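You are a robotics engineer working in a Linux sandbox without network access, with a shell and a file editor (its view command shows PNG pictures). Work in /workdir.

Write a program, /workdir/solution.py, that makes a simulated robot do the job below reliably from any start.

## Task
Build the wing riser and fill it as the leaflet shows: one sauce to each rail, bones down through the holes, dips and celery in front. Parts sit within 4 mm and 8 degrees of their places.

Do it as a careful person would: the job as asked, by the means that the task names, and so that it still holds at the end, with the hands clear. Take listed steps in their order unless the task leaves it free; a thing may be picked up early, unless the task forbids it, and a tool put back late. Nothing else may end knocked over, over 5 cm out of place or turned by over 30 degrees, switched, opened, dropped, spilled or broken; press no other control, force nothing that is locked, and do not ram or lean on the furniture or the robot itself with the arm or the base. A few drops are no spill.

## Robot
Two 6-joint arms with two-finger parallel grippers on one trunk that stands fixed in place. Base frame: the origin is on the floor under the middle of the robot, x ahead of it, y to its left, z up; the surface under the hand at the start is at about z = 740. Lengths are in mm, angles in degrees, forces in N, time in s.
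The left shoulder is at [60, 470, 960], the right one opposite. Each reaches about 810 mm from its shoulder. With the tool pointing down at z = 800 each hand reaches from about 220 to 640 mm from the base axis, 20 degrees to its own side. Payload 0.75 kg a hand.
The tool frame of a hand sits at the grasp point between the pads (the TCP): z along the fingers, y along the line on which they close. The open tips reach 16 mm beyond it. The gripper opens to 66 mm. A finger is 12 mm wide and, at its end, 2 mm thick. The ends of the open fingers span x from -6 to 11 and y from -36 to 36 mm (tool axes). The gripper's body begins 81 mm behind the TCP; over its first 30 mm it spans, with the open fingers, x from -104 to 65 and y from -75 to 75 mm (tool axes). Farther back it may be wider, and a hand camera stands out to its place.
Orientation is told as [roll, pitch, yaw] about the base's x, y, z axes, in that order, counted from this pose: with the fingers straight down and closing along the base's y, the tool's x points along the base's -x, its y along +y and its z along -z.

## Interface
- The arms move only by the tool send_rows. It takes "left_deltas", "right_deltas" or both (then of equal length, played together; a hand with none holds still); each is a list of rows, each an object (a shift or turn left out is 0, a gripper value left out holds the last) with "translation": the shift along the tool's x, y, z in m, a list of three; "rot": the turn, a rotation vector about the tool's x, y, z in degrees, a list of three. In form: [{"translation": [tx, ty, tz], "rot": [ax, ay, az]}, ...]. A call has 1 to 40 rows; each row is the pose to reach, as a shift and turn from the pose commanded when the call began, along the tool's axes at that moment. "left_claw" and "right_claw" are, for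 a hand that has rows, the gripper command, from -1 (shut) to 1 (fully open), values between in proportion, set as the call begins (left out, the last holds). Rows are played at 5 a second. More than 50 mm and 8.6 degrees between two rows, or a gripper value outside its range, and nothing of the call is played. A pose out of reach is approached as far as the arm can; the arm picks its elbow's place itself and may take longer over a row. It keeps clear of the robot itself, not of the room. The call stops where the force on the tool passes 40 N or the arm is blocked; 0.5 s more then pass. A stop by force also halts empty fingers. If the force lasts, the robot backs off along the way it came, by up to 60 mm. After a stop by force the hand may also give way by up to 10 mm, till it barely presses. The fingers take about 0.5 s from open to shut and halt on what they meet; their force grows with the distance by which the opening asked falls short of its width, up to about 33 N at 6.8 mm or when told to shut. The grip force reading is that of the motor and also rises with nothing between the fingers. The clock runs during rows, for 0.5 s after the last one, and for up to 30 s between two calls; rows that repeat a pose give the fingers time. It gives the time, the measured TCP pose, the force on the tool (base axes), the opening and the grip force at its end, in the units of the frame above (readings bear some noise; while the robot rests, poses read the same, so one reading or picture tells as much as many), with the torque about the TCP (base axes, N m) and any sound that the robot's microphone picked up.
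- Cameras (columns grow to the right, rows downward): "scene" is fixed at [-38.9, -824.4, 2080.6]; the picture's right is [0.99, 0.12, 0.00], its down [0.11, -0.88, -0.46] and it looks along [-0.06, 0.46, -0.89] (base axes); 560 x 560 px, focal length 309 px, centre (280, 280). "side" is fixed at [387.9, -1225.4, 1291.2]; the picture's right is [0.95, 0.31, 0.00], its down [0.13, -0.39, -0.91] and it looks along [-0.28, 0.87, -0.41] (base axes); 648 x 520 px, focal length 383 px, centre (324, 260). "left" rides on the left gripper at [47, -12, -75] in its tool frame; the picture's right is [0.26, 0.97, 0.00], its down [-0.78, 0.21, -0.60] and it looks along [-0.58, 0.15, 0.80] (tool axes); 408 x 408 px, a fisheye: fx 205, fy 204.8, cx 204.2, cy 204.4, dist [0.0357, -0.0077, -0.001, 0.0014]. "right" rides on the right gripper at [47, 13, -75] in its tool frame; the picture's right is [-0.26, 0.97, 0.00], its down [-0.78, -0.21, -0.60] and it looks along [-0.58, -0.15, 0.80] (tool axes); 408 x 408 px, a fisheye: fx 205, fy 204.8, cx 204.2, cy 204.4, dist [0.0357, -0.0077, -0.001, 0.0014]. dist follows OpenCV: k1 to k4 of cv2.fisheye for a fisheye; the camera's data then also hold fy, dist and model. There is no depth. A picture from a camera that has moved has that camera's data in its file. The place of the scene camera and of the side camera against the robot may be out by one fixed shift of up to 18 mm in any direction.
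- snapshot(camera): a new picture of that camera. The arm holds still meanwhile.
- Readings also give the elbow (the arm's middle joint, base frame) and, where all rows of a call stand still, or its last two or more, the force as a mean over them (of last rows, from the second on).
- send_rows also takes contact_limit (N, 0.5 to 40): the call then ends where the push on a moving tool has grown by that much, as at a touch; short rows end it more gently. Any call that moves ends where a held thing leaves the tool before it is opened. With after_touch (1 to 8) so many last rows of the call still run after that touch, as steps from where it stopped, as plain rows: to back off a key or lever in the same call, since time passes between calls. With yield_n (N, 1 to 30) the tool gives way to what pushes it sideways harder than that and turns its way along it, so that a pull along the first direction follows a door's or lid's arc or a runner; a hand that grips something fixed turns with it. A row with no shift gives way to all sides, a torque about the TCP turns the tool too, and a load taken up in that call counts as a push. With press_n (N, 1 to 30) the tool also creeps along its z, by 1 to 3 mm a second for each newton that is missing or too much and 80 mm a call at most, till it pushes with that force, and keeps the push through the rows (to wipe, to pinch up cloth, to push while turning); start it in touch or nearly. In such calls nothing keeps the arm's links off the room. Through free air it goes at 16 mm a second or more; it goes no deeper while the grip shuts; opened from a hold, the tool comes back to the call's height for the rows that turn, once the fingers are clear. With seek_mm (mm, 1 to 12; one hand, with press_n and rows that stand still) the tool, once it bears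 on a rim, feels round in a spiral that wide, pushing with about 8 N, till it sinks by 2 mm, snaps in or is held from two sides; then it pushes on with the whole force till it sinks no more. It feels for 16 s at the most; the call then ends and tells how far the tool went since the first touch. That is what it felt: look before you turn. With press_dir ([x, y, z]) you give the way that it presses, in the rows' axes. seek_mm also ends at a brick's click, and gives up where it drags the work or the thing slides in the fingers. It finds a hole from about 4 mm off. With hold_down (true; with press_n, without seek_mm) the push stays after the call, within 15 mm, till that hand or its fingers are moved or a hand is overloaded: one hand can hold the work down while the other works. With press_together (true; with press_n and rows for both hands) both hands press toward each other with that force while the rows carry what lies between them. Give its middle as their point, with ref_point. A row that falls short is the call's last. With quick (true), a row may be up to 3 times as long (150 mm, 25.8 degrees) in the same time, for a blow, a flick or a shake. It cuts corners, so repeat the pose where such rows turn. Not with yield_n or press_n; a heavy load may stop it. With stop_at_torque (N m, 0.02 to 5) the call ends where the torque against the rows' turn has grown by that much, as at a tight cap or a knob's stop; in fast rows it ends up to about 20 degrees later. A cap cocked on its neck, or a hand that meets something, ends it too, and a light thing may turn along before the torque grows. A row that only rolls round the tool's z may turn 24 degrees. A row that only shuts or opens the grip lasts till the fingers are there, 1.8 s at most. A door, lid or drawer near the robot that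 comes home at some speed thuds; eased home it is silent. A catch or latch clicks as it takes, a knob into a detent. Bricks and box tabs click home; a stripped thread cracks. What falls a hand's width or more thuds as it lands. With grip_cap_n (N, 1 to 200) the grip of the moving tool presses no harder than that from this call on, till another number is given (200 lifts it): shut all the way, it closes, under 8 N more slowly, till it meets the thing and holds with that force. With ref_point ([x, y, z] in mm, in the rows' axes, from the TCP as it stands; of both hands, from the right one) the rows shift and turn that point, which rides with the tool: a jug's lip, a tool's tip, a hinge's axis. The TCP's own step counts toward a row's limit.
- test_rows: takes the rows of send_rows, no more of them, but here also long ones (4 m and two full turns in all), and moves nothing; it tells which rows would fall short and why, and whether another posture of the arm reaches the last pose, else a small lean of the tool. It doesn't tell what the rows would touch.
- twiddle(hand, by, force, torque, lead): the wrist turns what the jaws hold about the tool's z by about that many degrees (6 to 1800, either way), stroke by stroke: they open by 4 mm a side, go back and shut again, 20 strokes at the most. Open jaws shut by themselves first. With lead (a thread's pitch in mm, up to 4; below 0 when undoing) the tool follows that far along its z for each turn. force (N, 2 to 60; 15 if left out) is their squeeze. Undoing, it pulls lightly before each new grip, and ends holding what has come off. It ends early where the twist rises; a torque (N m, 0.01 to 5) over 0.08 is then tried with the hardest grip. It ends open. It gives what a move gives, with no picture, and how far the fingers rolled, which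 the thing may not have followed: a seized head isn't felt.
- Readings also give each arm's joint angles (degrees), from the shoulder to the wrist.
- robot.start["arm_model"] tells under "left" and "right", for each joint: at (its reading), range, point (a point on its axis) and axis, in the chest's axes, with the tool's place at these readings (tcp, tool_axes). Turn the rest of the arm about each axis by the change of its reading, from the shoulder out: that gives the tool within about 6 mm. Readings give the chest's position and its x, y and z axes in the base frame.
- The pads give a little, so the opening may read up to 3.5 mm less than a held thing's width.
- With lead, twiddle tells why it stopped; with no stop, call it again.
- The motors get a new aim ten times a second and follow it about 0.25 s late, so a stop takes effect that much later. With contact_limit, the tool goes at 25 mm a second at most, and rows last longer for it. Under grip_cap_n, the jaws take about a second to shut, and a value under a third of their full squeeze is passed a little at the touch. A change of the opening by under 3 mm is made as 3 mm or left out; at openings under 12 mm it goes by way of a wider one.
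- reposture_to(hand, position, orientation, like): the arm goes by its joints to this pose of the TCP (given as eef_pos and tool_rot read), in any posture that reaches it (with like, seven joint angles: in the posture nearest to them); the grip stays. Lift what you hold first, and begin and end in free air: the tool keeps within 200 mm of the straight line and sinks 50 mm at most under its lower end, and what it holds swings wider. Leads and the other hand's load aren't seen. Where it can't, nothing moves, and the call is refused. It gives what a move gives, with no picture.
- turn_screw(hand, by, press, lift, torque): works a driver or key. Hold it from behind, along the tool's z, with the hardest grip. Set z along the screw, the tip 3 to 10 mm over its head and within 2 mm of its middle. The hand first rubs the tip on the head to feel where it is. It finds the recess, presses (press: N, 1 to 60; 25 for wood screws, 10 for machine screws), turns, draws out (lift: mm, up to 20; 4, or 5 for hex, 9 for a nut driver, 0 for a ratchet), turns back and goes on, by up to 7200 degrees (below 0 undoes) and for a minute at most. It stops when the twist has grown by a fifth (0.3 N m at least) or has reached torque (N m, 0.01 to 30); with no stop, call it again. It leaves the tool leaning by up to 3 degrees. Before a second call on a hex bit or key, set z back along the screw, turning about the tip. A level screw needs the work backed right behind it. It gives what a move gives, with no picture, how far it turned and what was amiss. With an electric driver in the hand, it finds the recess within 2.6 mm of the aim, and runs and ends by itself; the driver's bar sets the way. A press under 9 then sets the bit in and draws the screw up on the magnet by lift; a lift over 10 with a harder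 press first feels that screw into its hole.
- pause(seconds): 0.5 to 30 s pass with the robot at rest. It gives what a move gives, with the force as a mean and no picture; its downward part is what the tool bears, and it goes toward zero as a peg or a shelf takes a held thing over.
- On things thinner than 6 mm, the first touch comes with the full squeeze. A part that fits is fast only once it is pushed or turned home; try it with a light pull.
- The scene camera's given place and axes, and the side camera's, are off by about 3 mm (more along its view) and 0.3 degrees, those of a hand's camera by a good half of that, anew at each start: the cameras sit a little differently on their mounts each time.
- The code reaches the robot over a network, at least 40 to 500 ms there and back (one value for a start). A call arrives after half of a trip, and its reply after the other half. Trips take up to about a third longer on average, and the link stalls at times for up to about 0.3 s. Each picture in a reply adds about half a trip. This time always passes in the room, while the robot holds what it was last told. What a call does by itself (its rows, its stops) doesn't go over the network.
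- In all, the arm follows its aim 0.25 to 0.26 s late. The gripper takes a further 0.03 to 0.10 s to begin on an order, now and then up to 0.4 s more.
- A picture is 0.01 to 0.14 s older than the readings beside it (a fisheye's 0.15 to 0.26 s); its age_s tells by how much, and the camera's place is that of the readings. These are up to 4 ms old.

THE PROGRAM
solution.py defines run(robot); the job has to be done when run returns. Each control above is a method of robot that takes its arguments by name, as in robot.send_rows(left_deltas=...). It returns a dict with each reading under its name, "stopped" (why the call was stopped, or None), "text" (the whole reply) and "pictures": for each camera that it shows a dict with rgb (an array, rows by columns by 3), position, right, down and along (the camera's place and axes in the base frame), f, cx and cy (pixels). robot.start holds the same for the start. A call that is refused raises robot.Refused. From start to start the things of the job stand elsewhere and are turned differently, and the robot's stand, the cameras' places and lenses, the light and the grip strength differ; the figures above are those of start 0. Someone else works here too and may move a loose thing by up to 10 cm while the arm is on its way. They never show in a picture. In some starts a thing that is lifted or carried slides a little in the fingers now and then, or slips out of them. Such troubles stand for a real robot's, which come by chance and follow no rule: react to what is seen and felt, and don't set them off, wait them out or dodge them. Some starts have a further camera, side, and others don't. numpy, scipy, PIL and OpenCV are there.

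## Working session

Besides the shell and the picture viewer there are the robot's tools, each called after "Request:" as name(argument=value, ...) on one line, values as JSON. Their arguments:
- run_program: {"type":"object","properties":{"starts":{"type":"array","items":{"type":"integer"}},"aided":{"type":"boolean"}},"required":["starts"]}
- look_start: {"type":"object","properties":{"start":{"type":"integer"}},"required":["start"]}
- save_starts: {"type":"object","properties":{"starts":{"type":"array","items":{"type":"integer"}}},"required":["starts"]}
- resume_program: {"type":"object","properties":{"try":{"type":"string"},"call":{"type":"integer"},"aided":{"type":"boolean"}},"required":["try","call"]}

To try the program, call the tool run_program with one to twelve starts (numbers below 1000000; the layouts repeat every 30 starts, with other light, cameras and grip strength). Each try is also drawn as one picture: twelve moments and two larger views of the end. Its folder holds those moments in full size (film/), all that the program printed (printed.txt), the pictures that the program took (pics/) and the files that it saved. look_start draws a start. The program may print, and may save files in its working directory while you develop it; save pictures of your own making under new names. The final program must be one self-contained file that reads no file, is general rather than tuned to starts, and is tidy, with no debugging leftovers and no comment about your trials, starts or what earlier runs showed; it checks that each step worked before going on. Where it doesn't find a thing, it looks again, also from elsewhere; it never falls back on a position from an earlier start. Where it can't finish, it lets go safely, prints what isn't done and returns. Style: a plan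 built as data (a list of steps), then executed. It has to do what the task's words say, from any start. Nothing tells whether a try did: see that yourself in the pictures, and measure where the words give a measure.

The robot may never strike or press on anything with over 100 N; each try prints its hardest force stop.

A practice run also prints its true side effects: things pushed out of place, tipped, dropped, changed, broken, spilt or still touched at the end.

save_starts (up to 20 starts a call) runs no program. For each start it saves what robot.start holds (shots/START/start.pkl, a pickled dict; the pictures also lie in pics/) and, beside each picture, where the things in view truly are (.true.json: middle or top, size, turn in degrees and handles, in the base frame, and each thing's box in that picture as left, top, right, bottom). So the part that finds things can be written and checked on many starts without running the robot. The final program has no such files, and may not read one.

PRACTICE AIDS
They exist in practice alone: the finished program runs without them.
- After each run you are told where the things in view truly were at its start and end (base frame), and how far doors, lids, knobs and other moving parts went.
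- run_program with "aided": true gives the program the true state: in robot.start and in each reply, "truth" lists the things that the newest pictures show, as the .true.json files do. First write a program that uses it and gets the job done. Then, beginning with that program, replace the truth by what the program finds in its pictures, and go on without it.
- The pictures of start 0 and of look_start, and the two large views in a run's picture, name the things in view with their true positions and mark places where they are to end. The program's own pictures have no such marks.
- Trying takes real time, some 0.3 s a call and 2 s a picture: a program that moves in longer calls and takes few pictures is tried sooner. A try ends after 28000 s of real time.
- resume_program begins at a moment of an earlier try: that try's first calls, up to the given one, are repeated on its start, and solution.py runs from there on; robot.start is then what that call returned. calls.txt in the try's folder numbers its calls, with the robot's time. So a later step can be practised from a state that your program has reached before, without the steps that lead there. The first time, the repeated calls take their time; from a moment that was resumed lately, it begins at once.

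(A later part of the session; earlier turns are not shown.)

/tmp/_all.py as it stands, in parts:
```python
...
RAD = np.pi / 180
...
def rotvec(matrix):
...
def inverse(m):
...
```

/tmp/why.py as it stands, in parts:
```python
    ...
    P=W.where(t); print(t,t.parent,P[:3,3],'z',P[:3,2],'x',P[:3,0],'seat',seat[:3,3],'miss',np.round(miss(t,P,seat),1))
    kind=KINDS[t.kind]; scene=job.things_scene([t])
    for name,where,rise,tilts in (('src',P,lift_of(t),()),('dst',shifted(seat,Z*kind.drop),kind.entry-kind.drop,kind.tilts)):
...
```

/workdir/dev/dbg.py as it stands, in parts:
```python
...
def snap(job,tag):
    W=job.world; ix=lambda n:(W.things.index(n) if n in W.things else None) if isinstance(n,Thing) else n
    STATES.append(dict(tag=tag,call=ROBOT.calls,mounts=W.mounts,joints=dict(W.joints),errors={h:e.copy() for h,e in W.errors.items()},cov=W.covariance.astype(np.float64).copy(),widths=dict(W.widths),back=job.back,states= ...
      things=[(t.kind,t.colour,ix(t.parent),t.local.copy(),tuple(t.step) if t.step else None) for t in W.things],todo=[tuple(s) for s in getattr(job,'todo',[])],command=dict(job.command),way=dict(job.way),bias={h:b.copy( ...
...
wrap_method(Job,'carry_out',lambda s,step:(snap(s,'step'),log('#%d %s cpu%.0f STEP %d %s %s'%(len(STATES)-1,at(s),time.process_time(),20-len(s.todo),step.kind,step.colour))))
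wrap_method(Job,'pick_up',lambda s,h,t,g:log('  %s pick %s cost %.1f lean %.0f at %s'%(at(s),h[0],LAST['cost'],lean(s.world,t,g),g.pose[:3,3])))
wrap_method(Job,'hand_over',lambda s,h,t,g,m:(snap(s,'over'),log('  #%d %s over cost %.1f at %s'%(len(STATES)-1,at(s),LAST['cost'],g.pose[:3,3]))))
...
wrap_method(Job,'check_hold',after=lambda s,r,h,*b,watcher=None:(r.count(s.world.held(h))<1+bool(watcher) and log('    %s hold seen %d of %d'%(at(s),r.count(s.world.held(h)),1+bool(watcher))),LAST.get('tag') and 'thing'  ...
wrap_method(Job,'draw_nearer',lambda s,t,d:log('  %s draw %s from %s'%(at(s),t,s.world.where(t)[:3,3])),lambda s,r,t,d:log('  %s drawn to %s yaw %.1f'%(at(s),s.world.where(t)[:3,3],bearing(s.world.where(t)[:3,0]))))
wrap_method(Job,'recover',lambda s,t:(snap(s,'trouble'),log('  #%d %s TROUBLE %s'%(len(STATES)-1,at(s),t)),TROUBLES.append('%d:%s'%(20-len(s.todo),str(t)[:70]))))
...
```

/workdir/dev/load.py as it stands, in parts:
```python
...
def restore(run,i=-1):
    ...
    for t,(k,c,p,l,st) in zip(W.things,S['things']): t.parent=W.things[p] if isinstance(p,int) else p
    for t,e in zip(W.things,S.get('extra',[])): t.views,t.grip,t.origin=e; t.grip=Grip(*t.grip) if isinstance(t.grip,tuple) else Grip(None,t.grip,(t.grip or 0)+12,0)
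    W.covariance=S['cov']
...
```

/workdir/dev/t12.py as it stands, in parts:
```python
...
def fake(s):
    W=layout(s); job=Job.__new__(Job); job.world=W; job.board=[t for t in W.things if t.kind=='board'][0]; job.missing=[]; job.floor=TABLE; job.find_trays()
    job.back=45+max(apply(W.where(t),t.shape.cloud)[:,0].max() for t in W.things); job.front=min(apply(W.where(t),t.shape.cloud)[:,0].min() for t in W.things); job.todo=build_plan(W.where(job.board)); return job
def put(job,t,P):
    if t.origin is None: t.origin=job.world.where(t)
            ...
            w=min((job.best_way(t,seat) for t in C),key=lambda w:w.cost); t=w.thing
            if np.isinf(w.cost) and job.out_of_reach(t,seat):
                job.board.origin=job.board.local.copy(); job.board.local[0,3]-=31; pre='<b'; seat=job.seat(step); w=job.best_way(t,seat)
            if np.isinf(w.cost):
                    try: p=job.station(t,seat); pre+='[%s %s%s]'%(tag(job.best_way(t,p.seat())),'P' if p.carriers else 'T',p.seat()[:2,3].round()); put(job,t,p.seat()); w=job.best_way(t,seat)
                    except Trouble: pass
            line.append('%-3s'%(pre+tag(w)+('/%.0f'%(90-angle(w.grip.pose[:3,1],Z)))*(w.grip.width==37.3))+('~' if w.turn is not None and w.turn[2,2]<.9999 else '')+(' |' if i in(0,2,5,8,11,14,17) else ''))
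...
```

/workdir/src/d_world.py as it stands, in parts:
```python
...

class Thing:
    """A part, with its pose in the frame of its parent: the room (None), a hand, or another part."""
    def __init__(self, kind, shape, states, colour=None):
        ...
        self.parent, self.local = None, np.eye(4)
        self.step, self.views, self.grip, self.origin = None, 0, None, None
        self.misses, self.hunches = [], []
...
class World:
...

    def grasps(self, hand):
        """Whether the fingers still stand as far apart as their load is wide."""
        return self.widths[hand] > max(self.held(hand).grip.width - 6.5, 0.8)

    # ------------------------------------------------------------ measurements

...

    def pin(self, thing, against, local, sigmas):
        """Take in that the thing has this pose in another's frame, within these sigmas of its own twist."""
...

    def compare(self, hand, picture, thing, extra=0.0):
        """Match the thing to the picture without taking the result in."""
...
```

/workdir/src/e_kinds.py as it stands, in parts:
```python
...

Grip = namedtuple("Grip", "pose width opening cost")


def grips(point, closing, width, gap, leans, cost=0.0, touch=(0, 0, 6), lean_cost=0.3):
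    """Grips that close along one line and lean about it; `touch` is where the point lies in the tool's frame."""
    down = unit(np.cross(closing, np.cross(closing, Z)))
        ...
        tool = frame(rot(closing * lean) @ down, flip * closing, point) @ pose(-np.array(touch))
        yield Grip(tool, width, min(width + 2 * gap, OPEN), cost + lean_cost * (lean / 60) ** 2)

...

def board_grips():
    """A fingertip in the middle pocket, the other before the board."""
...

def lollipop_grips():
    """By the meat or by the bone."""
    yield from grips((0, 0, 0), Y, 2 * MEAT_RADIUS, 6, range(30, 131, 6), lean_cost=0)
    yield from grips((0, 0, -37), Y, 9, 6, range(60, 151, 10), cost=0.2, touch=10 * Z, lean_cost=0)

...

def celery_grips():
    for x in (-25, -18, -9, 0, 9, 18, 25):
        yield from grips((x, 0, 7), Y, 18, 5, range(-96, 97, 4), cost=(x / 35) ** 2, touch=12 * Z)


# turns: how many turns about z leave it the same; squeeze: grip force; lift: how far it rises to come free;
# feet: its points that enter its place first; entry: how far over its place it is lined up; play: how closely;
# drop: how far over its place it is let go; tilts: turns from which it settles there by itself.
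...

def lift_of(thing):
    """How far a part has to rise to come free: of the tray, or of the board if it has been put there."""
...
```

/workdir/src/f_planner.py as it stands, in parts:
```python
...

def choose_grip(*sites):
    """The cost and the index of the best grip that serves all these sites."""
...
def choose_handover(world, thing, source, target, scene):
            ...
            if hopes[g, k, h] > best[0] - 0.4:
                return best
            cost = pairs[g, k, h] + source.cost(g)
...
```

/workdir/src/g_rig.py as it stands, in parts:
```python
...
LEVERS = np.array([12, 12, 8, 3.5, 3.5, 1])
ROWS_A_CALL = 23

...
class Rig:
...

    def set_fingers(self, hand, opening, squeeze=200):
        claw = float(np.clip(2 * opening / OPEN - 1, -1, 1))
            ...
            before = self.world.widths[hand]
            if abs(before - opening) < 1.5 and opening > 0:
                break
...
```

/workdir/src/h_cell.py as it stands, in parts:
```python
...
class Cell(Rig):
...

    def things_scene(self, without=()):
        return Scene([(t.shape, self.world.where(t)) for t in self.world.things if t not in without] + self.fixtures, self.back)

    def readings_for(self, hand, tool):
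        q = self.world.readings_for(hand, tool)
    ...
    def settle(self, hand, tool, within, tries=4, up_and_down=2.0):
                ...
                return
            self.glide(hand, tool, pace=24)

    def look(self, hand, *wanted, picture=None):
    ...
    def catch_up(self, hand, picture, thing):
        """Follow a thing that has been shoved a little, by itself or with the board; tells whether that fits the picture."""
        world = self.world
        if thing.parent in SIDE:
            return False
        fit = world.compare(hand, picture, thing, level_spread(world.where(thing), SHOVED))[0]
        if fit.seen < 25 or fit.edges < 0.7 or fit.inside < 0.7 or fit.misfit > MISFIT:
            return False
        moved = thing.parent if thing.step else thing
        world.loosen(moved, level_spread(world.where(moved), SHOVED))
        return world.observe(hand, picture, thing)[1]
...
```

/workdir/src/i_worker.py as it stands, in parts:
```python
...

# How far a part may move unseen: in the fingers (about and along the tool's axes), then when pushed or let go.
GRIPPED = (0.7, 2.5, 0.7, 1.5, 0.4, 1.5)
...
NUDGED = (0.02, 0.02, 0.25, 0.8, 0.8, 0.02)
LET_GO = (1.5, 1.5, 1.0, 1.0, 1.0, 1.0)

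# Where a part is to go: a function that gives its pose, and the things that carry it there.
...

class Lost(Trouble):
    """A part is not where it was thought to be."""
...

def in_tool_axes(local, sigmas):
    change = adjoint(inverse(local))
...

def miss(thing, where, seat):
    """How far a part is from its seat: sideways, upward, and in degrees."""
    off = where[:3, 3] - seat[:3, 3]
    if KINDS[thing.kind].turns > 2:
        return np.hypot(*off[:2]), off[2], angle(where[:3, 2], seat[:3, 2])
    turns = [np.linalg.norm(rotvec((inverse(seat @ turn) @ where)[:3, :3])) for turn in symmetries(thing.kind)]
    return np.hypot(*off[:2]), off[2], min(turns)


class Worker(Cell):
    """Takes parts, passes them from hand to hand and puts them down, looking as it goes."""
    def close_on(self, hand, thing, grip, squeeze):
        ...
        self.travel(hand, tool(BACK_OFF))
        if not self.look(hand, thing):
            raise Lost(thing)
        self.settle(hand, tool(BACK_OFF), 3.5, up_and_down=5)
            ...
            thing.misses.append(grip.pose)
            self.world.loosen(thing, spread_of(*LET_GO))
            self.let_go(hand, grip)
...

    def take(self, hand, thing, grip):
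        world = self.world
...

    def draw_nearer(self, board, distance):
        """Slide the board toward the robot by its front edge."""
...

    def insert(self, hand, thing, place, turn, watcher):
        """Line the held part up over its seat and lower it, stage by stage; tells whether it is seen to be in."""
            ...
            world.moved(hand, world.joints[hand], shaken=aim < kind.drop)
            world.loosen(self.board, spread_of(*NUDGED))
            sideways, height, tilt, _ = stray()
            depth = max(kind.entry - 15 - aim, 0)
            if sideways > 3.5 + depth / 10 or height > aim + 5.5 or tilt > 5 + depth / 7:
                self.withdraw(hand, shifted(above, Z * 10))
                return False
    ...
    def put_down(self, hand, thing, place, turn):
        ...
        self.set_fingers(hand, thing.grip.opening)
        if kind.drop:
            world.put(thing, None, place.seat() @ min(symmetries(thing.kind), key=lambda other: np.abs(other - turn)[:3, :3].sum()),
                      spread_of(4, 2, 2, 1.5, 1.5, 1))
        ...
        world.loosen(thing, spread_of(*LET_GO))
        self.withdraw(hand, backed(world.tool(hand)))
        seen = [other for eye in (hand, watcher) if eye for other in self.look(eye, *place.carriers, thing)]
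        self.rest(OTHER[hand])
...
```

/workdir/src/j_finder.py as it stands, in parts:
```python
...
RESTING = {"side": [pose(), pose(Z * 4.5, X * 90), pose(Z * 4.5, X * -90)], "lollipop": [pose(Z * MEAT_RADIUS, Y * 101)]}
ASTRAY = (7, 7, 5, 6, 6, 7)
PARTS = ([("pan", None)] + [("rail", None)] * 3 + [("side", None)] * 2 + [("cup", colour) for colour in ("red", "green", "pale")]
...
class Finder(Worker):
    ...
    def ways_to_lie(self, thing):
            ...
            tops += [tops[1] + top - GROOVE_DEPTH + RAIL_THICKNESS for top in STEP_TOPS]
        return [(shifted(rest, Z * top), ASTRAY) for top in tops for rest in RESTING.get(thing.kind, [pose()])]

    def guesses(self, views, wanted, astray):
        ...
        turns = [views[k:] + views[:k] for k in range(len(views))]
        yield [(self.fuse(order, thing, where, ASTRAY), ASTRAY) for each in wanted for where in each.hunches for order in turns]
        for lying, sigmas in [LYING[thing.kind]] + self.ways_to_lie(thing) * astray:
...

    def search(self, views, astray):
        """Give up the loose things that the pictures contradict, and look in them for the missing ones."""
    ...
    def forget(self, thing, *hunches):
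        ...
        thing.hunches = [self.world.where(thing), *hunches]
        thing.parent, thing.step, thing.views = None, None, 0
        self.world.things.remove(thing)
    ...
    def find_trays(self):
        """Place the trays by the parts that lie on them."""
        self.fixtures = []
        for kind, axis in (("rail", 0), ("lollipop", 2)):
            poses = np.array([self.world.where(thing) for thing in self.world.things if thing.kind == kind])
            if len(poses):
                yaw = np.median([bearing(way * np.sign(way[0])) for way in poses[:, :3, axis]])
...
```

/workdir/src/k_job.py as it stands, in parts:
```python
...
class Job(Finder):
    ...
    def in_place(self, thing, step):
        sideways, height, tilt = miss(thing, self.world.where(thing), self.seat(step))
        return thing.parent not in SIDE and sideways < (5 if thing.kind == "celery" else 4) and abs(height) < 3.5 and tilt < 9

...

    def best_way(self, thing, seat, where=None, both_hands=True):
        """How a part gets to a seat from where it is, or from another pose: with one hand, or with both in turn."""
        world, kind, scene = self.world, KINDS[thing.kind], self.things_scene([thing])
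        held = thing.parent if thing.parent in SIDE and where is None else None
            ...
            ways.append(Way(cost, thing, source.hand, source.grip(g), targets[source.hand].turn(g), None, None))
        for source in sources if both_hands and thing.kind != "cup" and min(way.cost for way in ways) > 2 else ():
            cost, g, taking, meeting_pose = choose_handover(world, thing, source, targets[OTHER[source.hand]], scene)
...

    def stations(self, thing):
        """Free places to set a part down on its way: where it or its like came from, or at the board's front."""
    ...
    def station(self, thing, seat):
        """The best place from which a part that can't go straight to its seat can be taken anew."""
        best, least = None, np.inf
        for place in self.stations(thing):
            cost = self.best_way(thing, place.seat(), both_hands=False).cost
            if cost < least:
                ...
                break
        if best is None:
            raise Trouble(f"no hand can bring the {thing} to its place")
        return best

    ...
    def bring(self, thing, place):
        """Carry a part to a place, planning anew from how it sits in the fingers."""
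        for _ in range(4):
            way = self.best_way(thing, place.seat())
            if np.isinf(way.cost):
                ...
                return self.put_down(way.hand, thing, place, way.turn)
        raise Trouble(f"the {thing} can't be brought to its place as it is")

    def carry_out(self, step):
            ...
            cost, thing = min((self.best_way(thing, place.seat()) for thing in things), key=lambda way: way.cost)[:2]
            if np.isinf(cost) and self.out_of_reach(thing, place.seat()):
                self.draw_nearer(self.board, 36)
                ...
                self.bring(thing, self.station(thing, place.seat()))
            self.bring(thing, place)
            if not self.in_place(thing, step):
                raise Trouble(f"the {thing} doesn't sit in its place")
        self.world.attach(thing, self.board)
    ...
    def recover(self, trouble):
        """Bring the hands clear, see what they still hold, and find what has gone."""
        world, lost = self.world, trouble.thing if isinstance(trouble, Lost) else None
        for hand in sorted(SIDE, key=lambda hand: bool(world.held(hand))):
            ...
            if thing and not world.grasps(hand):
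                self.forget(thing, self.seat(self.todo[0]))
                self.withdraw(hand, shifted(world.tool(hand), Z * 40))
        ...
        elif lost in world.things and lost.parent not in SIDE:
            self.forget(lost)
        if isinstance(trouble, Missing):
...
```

View /tmp/v.png

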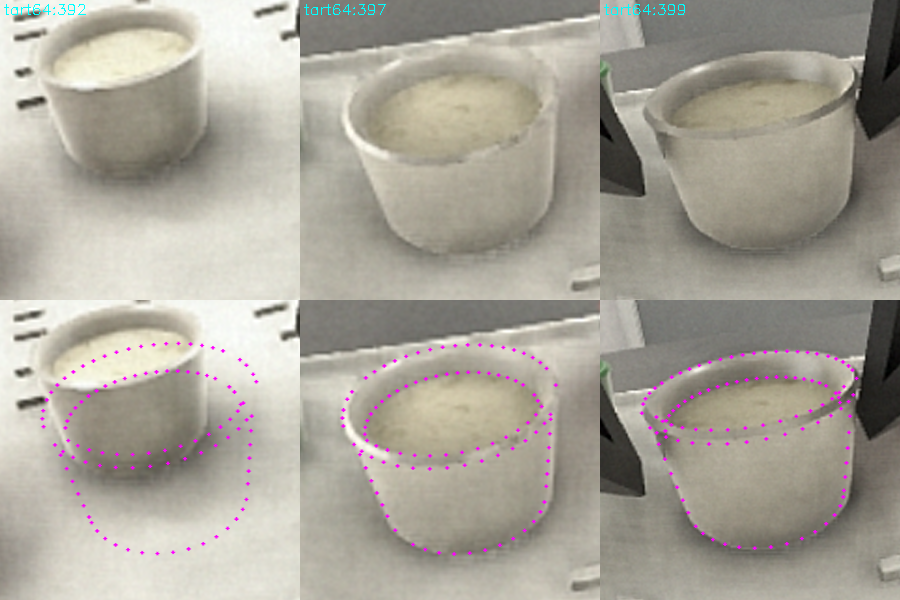

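```bash
cd /workdir/dev; cp -r ../src /tmp/src_021; python3 - <<'E'
from ed import *
# grips
sub('e_kinds.py','Grip = namedtuple("Grip", "pose width opening cost")','''# shut: the opening that is asked for to hold the part.
Grip = namedtuple("Grip", "pose width opening cost shut")''')
sub('e_kinds.py','lean_cost=0.3):\n    """Grips','lean_cost=0.3, shut=0.0):\n    """Grips')
sub('e_kinds.py','cost + lean_cost * (lean / 60) ** 2)','cost + lean_cost * (lean / 60) ** 2, shut)')
cut('e_kinds.py','def board_grips','def lollipop_grips','')
sub('e_kinds.py','"""By the meat or by the bone."""','"""By the meat, or by the bone, which is so thin that shutting all the way could pass the cap on the force."""')
sub('e_kinds.py','cost=0.2, touch=10 * Z, lean_cost=0)','cost=0.2, touch=10 * Z, lean_cost=0, shut=6.7)')
sub('e_kinds.py','''def celery_grips():
    for x in (-25, -18, -9, 0, 9, 18, 25):
        yield from grips((x, 0, 7), Y, 18, 5, range(-96, 97, 4), cost=(x / 35) ** 2, touch=12 * Z)
''','''def celery_grips():
    """By its sides, more lightly if it lies in a pocket."""
    for x in (-25, -18, -9, 0, 9, 18, 25):
        yield from grips((x, 0, 7), Y, 18, 5, range(-96, 97, 4), cost=(x / 35) ** 2, touch=12 * Z)
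    for x in (-18, 0, 18):
        yield from grips((x, 0, 8), Y, 18, 5, range(-40, 41, 10), cost=3 + (x / 35) ** 2, touch=(3.5, 0, 15))
''')
sub('e_kinds.py','''def lift_of(thing):''','''def is_held(grip, opening):
    """Whether the fingers stand as far apart as they do with the part between them."""
    return max(grip.width - 6.5, grip.shut + 0.7) < opening < grip.width + 4.5


def lift_of(thing):''')
cut('d_world.py','    def grasps(self','    # ------------------------------------------------------------ measurements','''    def grasps(self, hand):
        return is_held(self.held(hand).grip, self.widths[hand])

''')
sub('d_world.py','''class Thing:''','''def shaken_by(thing, distance):
    """The spread of a thing whose every end may have moved by about this much."""
    return spread_of(*[distance / thing.shape.radius / RAD] * 3, *[distance] * 3)


class Thing:''')
sub('d_world.py','self.step, self.views, self.grip, self.origin = None, 0, None, None','self.step, self.views, self.grip, self.found, self.origin = None, 0, None, None, None')
sub('g_rig.py','if abs(before - opening) < 1.5 and opening > 0:','if abs(before - opening) < 1.5 and squeeze == UNCAPPED:')
sub('g_rig.py','squeeze=200','squeeze=UNCAPPED')
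sub('g_rig.py','ROWS_A_CALL = 23','ROWS_A_CALL, UNCAPPED = 23, 200')
# cell
cut('h_cell.py','    def things_scene','    def readings_for','''    def scene_about(self, thing):
        """All but the hands and this part; while it lies as it was found, the trays keep their place against it."""
        drift = np.zeros(3) if thing.found is None else (self.world.where(thing) - thing.found)[:3, 3]
        trays = [(shape, shifted(at, drift * (np.linalg.norm(drift) < 9))) for shape, at in self.fixtures]
        return Scene([(other.shape, self.world.where(other)) for other in self.world.things if other is not thing] + trays, self.back)

''')
sub('h_cell.py','''        if thing.parent in SIDE:
            return False
''','''        if thing.parent in SIDE or thing.step and thing.kind == "pan":
            return False
''')
sub('h_cell.py','''        moved = thing.parent if thing.step else thing
''','''        moved = thing.parent if thing.step and thing.kind in ("side", "rail") and fit.seen > 45 else thing
''')
sub('h_cell.py','''        """Follow a thing that has been shoved a little, by itself or with the board; tells whether that fits the picture."""
        world = self.world
''','''        """Follow a thing that has been shoved a little, by itself or with the board; tells whether that fits the picture."""
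        world = self.world
''')
sub('h_cell.py','''        fit = world.compare(hand, picture, thing, level_spread''','''        if thing.step:
            world.loosen(thing, shaken_by(thing, 0.6))
            if world.observe(hand, picture, thing)[1]:
                return True
        fit = world.compare(hand, picture, thing, level_spread''')
sub('h_cell.py','''            self.glide(hand, tool, pace=24)
''','''            self.glide(hand, tool, pace=24)
''')
# worker
cut('i_worker.py','    def draw_nearer','    def insert','')
sub('i_worker.py','LET_GO = (1.5, 1.5, 1.0, 1.0, 1.0, 1.0)\n','')
sub('i_worker.py','then when pushed or let go.','then the board when it is pushed.')
cut('i_worker.py','def miss(','class Worker','''def miss(thing, where, seat):
    """How far a part is from its seat: sideways, upward, and in degrees."""
    off = apply(where, thing.shape.heart) - apply(seat, thing.shape.heart)
    if KINDS[thing.kind].turns > 2:
        return np.hypot(*off[:2]), off[2], angle(where[:3, 2], seat[:3, 2])
    turns = [np.linalg.norm(rotvec((inverse(seat @ turn) @ where)[:3, :3])) for turn in symmetries(thing.kind)]
    return np.hypot(*off[:2]), off[2], min(turns)


''')
cut('i_worker.py','''        self.look(hand, thing)
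        self.settle(hand, tool(0), 1.6''','    def take','''        for _ in range(3):
            self.look(hand, thing)
            self.settle(hand, tool(0), 1.6, tries=3, up_and_down=1.8)
            if np.linalg.norm((self.world.tool(hand) - tool(0))[:3, 3]) < 3.5:
                break
        self.set_fingers(hand, grip.shut, squeeze)
        if not is_held(grip, self.world.widths[hand]):
            thing.misses.append(grip.pose)
            self.world.loosen(thing, shaken_by(thing, 2))
            self.let_go(hand, grip)
            raise Trouble(f"the fingers miss the {thing}")

''')
sub('i_worker.py','''            world.loosen(self.board, spread_of(*NUDGED))
''','''            world.loosen(self.board, spread_of(*NUDGED))
            for other in world.things:
                if other.step:
                    world.loosen(other, shaken_by(other, 0.25 if kind.entry > 12 else 0.1))
''')
sub('i_worker.py','''            if sideways > 3.5 + depth / 10 or height > aim + 5.5 or''','''            if sideways > 3.5 + depth / 10 or height > max(aim + 5.5, min(kind.entry / 3, 6)) or''')
cut('i_worker.py','        if kind.drop:\n','        self.withdraw(hand, backed(world.tool(hand)))\n        seen','''        settled = place.seat() @ min(symmetries(thing.kind), key=lambda other: np.abs(other - turn)[:3, :3].sum())
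        carrier = self.board if place.carriers else None
        world.put(thing, carrier, inverse(world.where(carrier)) @ settled, shaken_by(thing, 1.3))
''')
# planner
sub('f_planner.py','''def choose_grip(''','''class Midair(Site):
    """All the ways in which a hand could have a part, wherever it is."""

    def __init__(self, hand, thing):
        self.hand, self.grips = hand, KINDS[thing.kind].grips
        self.costs, self.checked = np.zeros((1, len(self.grips))), np.ones((1, len(self.grips)), bool)


def choose_grip(''')
# finder
sub('j_finder.py','''        self.fixtures = []
        for kind''','''        self.fixtures = []
        for thing in self.world.things:
            thing.found = self.world.where(thing)
        for kind''')
sub('j_finder.py','thing.parent, thing.step, thing.views = None, None, 0','thing.parent, thing.step, thing.found, thing.views = None, None, None, 0')
sub('j_finder.py','ASTRAY = (7, 7, 5, 6, 6, 7)','FLAT, ASTRAY = (0.7, 0.7, 4, 5, 5, 1.5), (7, 7, 5, 6, 6, 7)')
sub('j_finder.py','''        return [(shifted(rest, Z * top), ASTRAY) for top in tops for rest in RESTING.get(thing.kind, [pose()])]''','''        return [(shifted(rest, Z * top), [FLAT, ASTRAY]) for top in tops for rest in RESTING.get(thing.kind, [pose()])]''')
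cut('j_finder.py','        yield [(self.fuse(order, thing, where, ASTRAY), ASTRAY)','    def search','''        yield [(self.fuse(order, thing, where, sigmas), sigmas) for each in wanted for where in each.hunches
               for sigmas in (FLAT, ASTRAY) for order in turns]
        lying, sigmas = LYING[thing.kind]
        for lying, choice in [(lying, [sigmas])] + self.ways_to_lie(thing) * astray:
            yield [(self.fuse(order if ASTRAY in choice else order[:1], thing, where, sigmas), sigmas) for order in turns
                   for where in itertools.islice((where for where in itertools.islice(order[0].top.proposals(thing, lying), 12)
                                                  if not self.overlaps(thing.shape, where)), 4) for sigmas in choice]

''')
# job
sub('k_job.py','''        return thing.parent not in SIDE and sideways < (5 if thing.kind == "celery" else 4) and abs(height) < 3.5 and tilt < 9''','''        return thing.parent not in SIDE and sideways < 4 and abs(height) < 3.5 and tilt < (20 if thing.kind in ("lollipop", "celery") else 7)''')
sub('k_job.py','''    def best_way(self, thing, seat, where=None, both_hands=True):
        """How a part gets to a seat from where it is, or from another pose: with one hand, or with both in turn."""
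        world, kind, scene = self.world, KINDS[thing.kind], self.things_scene([thing])''','''    def best_way(self, thing, seat, where=None, changes=1):
        """How a part gets to a seat from where it is, or from another pose, changing hands so many times at most."""
        world, kind, scene = self.world, KINDS[thing.kind], self.scene_about(thing)
        changes *= thing.kind != "cup"''')
cut('k_job.py','        for source in sources if both_hands','    def stations','''        for source in sources if changes and min(way.cost for way in ways) > 2 else ():
            cost, g, taking, meeting_pose = choose_handover(world, thing, source, targets[OTHER[source.hand]], scene)
            ways.append(Way(cost + 2, thing, source.hand, source.grip(g), None, taking, meeting_pose))
        for source in sources if changes > 1 and np.isinf(min(way.cost for way in ways)) else ():
            cost, g, taking, meeting_pose = choose_handover(world, thing, source, Midair(OTHER[source.hand], thing), scene)
            ways.append(Way(cost + choose_grip(targets[source.hand])[0], thing, source.hand, source.grip(g), None, taking, meeting_pose))
        return min(ways, key=lambda way: way.cost)

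''')
sub('k_job.py','both_hands=False','changes=0')
sub('k_job.py','''        if best is None:
            raise Trouble(f"no hand can bring the {thing} to its place")
        return best''','''        return best''')
sub('k_job.py','can be taken anew."""','can be taken anew, if there is one."""')
sub('k_job.py','''        for _ in range(4):
            way = self.best_way(thing, place.seat())''','''        for _ in range(6):
            way = self.best_way(thing, place.seat(), changes=2)''')
sub('k_job.py','''        raise Trouble(f"the {thing} can't be brought to its place as it is")''','''        raise Doubtful(f"no hand can bring the {thing} to its place", thing)''')
cut('k_job.py','            if np.isinf(cost) and self.out_of_reach','            self.bring(thing, place)\n            if not','''            station = self.station(thing, place.seat()) if np.isinf(cost) else None
            if station:
                self.bring(thing, station)
''')
sub('k_job.py','''                raise Trouble(f"the {thing} doesn't sit in its place")''','''                raise Doubtful(f"the {thing} doesn't sit in its place", thing)''')
sub('k_job.py','trouble.thing if isinstance(trouble, Lost) else None','trouble.thing if isinstance(trouble, Doubtful) else None')
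sub('k_job.py','world.loosen(thing, spread_of(*LET_GO))','world.loosen(thing, shaken_by(thing, 0.7))')
cut('i_worker.py','class Lost(','def in_tool_axes','''class Doubtful(Trouble):
    """A trouble after which a part has to be looked for anew."""

    def __init__(self, message, thing):
        super().__init__(message)
        self.thing = thing


class Lost(Doubtful):
    def __init__(self, thing):
        super().__init__(f"the {thing} is not where it was", thing)


''')
sub('dev/dbg.py',"wrap_method(Job,'draw_nearer'","0 and wrap_method(Job,'draw_nearer'")
sub('dev/dbg.py',"misses=[t.misses for t in W.things],","misses=[t.misses for t in W.things],found=[t.found for t in W.things],")
sub('dev/dbg.py',"t.grip and tuple(t.grip)","t.grip and tuple(t.grip)")
sub('dev/dbg.py',"log('  %s pick %s cost %.1f lean %.0f at %s'%(at(s),h[0],LAST['cost'],lean(s.world,t,g),g.pose[:3,3]))","log('  %s pick %s cost %.1f lean %.0f at %s w%.1f'%(at(s),h[0],LAST['cost'],lean(s.world,t,g),g.pose[:3,3],g.width))")
sub('dev/load.py',"t.grip=Grip(*t.grip) if isinstance(t.grip,tuple) else Grip(None,t.grip,(t.grip or 0)+12,0)","t.grip=Grip(*(t.grip+(0,))[:5]) if isinstance(t.grip,tuple) else None")
sub('dev/load.py',"    return job\n","    for t,m in zip(W.things,S.get('found',[])): t.found=m\n    return job\n")
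cut('dev/t12.py','            if np.isinf(w.cost) and job.out_of_reach','            if np.isinf(w.cost):\n','')
sub('dev/t12.py','except Trouble: pass','except AttributeError: pass')
E
sed -i 's/things_scene(\[t\])/scene_about(t)/' /tmp/why.py /tmp/lr.py; grep -n "LET_GO\|things_scene\|\.attach(\|\.pin(" ../src/*; ./mk.sh dbg.py; cat >> /tmp/why.py <<'E'
    w=job.best_way(t,seat,changes=2); print('  way',w.cost,w.hand,bool(w.taking))
E
python3 /tmp/why.py 021_start64 63;  python3 /tmp/why.py 021_start61 60; python3 /tmp/why.py 021_start83 49
```

```text
../src/k_job.py:161:        self.world.attach(thing, self.board)
../src/k_job.py:252:                    world.attach(thing, None)
red lollipop None [623.81 147.9  761.15] z [ 0.99 -0.05  0.16] x [ 0.16 -0.   -0.99] seat [568.59   4.44 840.81] miss [153.7 -79.7  81.2]
  src left reach 23 clear 9 best 0.2
  src right reach 0 clear 0 best inf
  dst left reach 26 clear 16 best 0.0
  dst right reach 23 clear 0 best inf
  near [(12.5, 'board'), (22.7, 'celery'), (46.5, 'pale cup'), (64.6, 'red cup')] [7.6, 297.2]
  way 0.3041882275753683 left True
celery board [ 435.46 -147.49  758.16] z [ 0.01 -0.22  0.98] x [-1.   -0.03  0.  ] seat [ 435.39 -150.66  755.12] miss [ 2.1  2.9 12.6]
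  src left reach 0 clear 0 best inf
  src right reach 390 clear 18 best 3.7
  dst left reach 0 clear 0 best inf
  dst right reach 446 clear 414 best 0.3
  near [(-2.1, 'board'), (15.8, 'side'), (20.1, 'green cup'), (27.3, 'pan')] [271.6, 52.3]
  way 3.7418253830297843 right False
celery board [437.89  79.13 755.41] z [-0.    0.19  0.98] x [1.   0.01 0.  ] seat [437.29  78.24 755.04] miss [ 1.9  0.3 10.9]
  src left reach 418 clear 0 best inf
  src right reach 0 clear 0 best inf
  dst left reach 446 clear 440 best 0.3
  dst right reach 398 clear 188 best 1.2
  near [(-4.5, 'board'), (16.6, 'side'), (22.3, 'pale cup'), (32.3, 'pan')] [41.3, 285.1]
  way inf left False
```

```bash
cd /workdir/dev; python3 - <<'E'
from ed import *
cut('d_world.py','    def pin(self','    def compare','')
sub('k_job.py','''        world, lost = self.world, trouble.thing if isinstance(trouble, Doubtful) else None
''','''        world, lost = self.world, trouble.thing if isinstance(trouble, Doubtful) else None
        seats = [self.seat(step) for step in self.todo[:1]]
''')
sub('k_job.py','self.forget(thing, self.seat(self.todo[0]))','self.forget(thing, *seats)')
sub('k_job.py','self.forget(lost)','self.forget(lost, *seats)')
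E
cat > pre.py <<'E'

_stock=Job.take_stock
def stock(self):
    if not LAST.get('pre'):
        LAST['pre']=1; out=[]
        for h in SIDE:
            for k in range(2):
                self.set_fingers(h,21); self.set_fingers(h,6.7,4.5); out.append('%.1f/%.1f'%(self.world.widths[h],self.reply[h+'_finger_force']))
            self.set_fingers(h,OPEN)
        log('EMPTY',out)
    _stock(self)
Job.take_stock=stock
E
./mk.sh dbg.py pre.py
```

```text
(no output)
```

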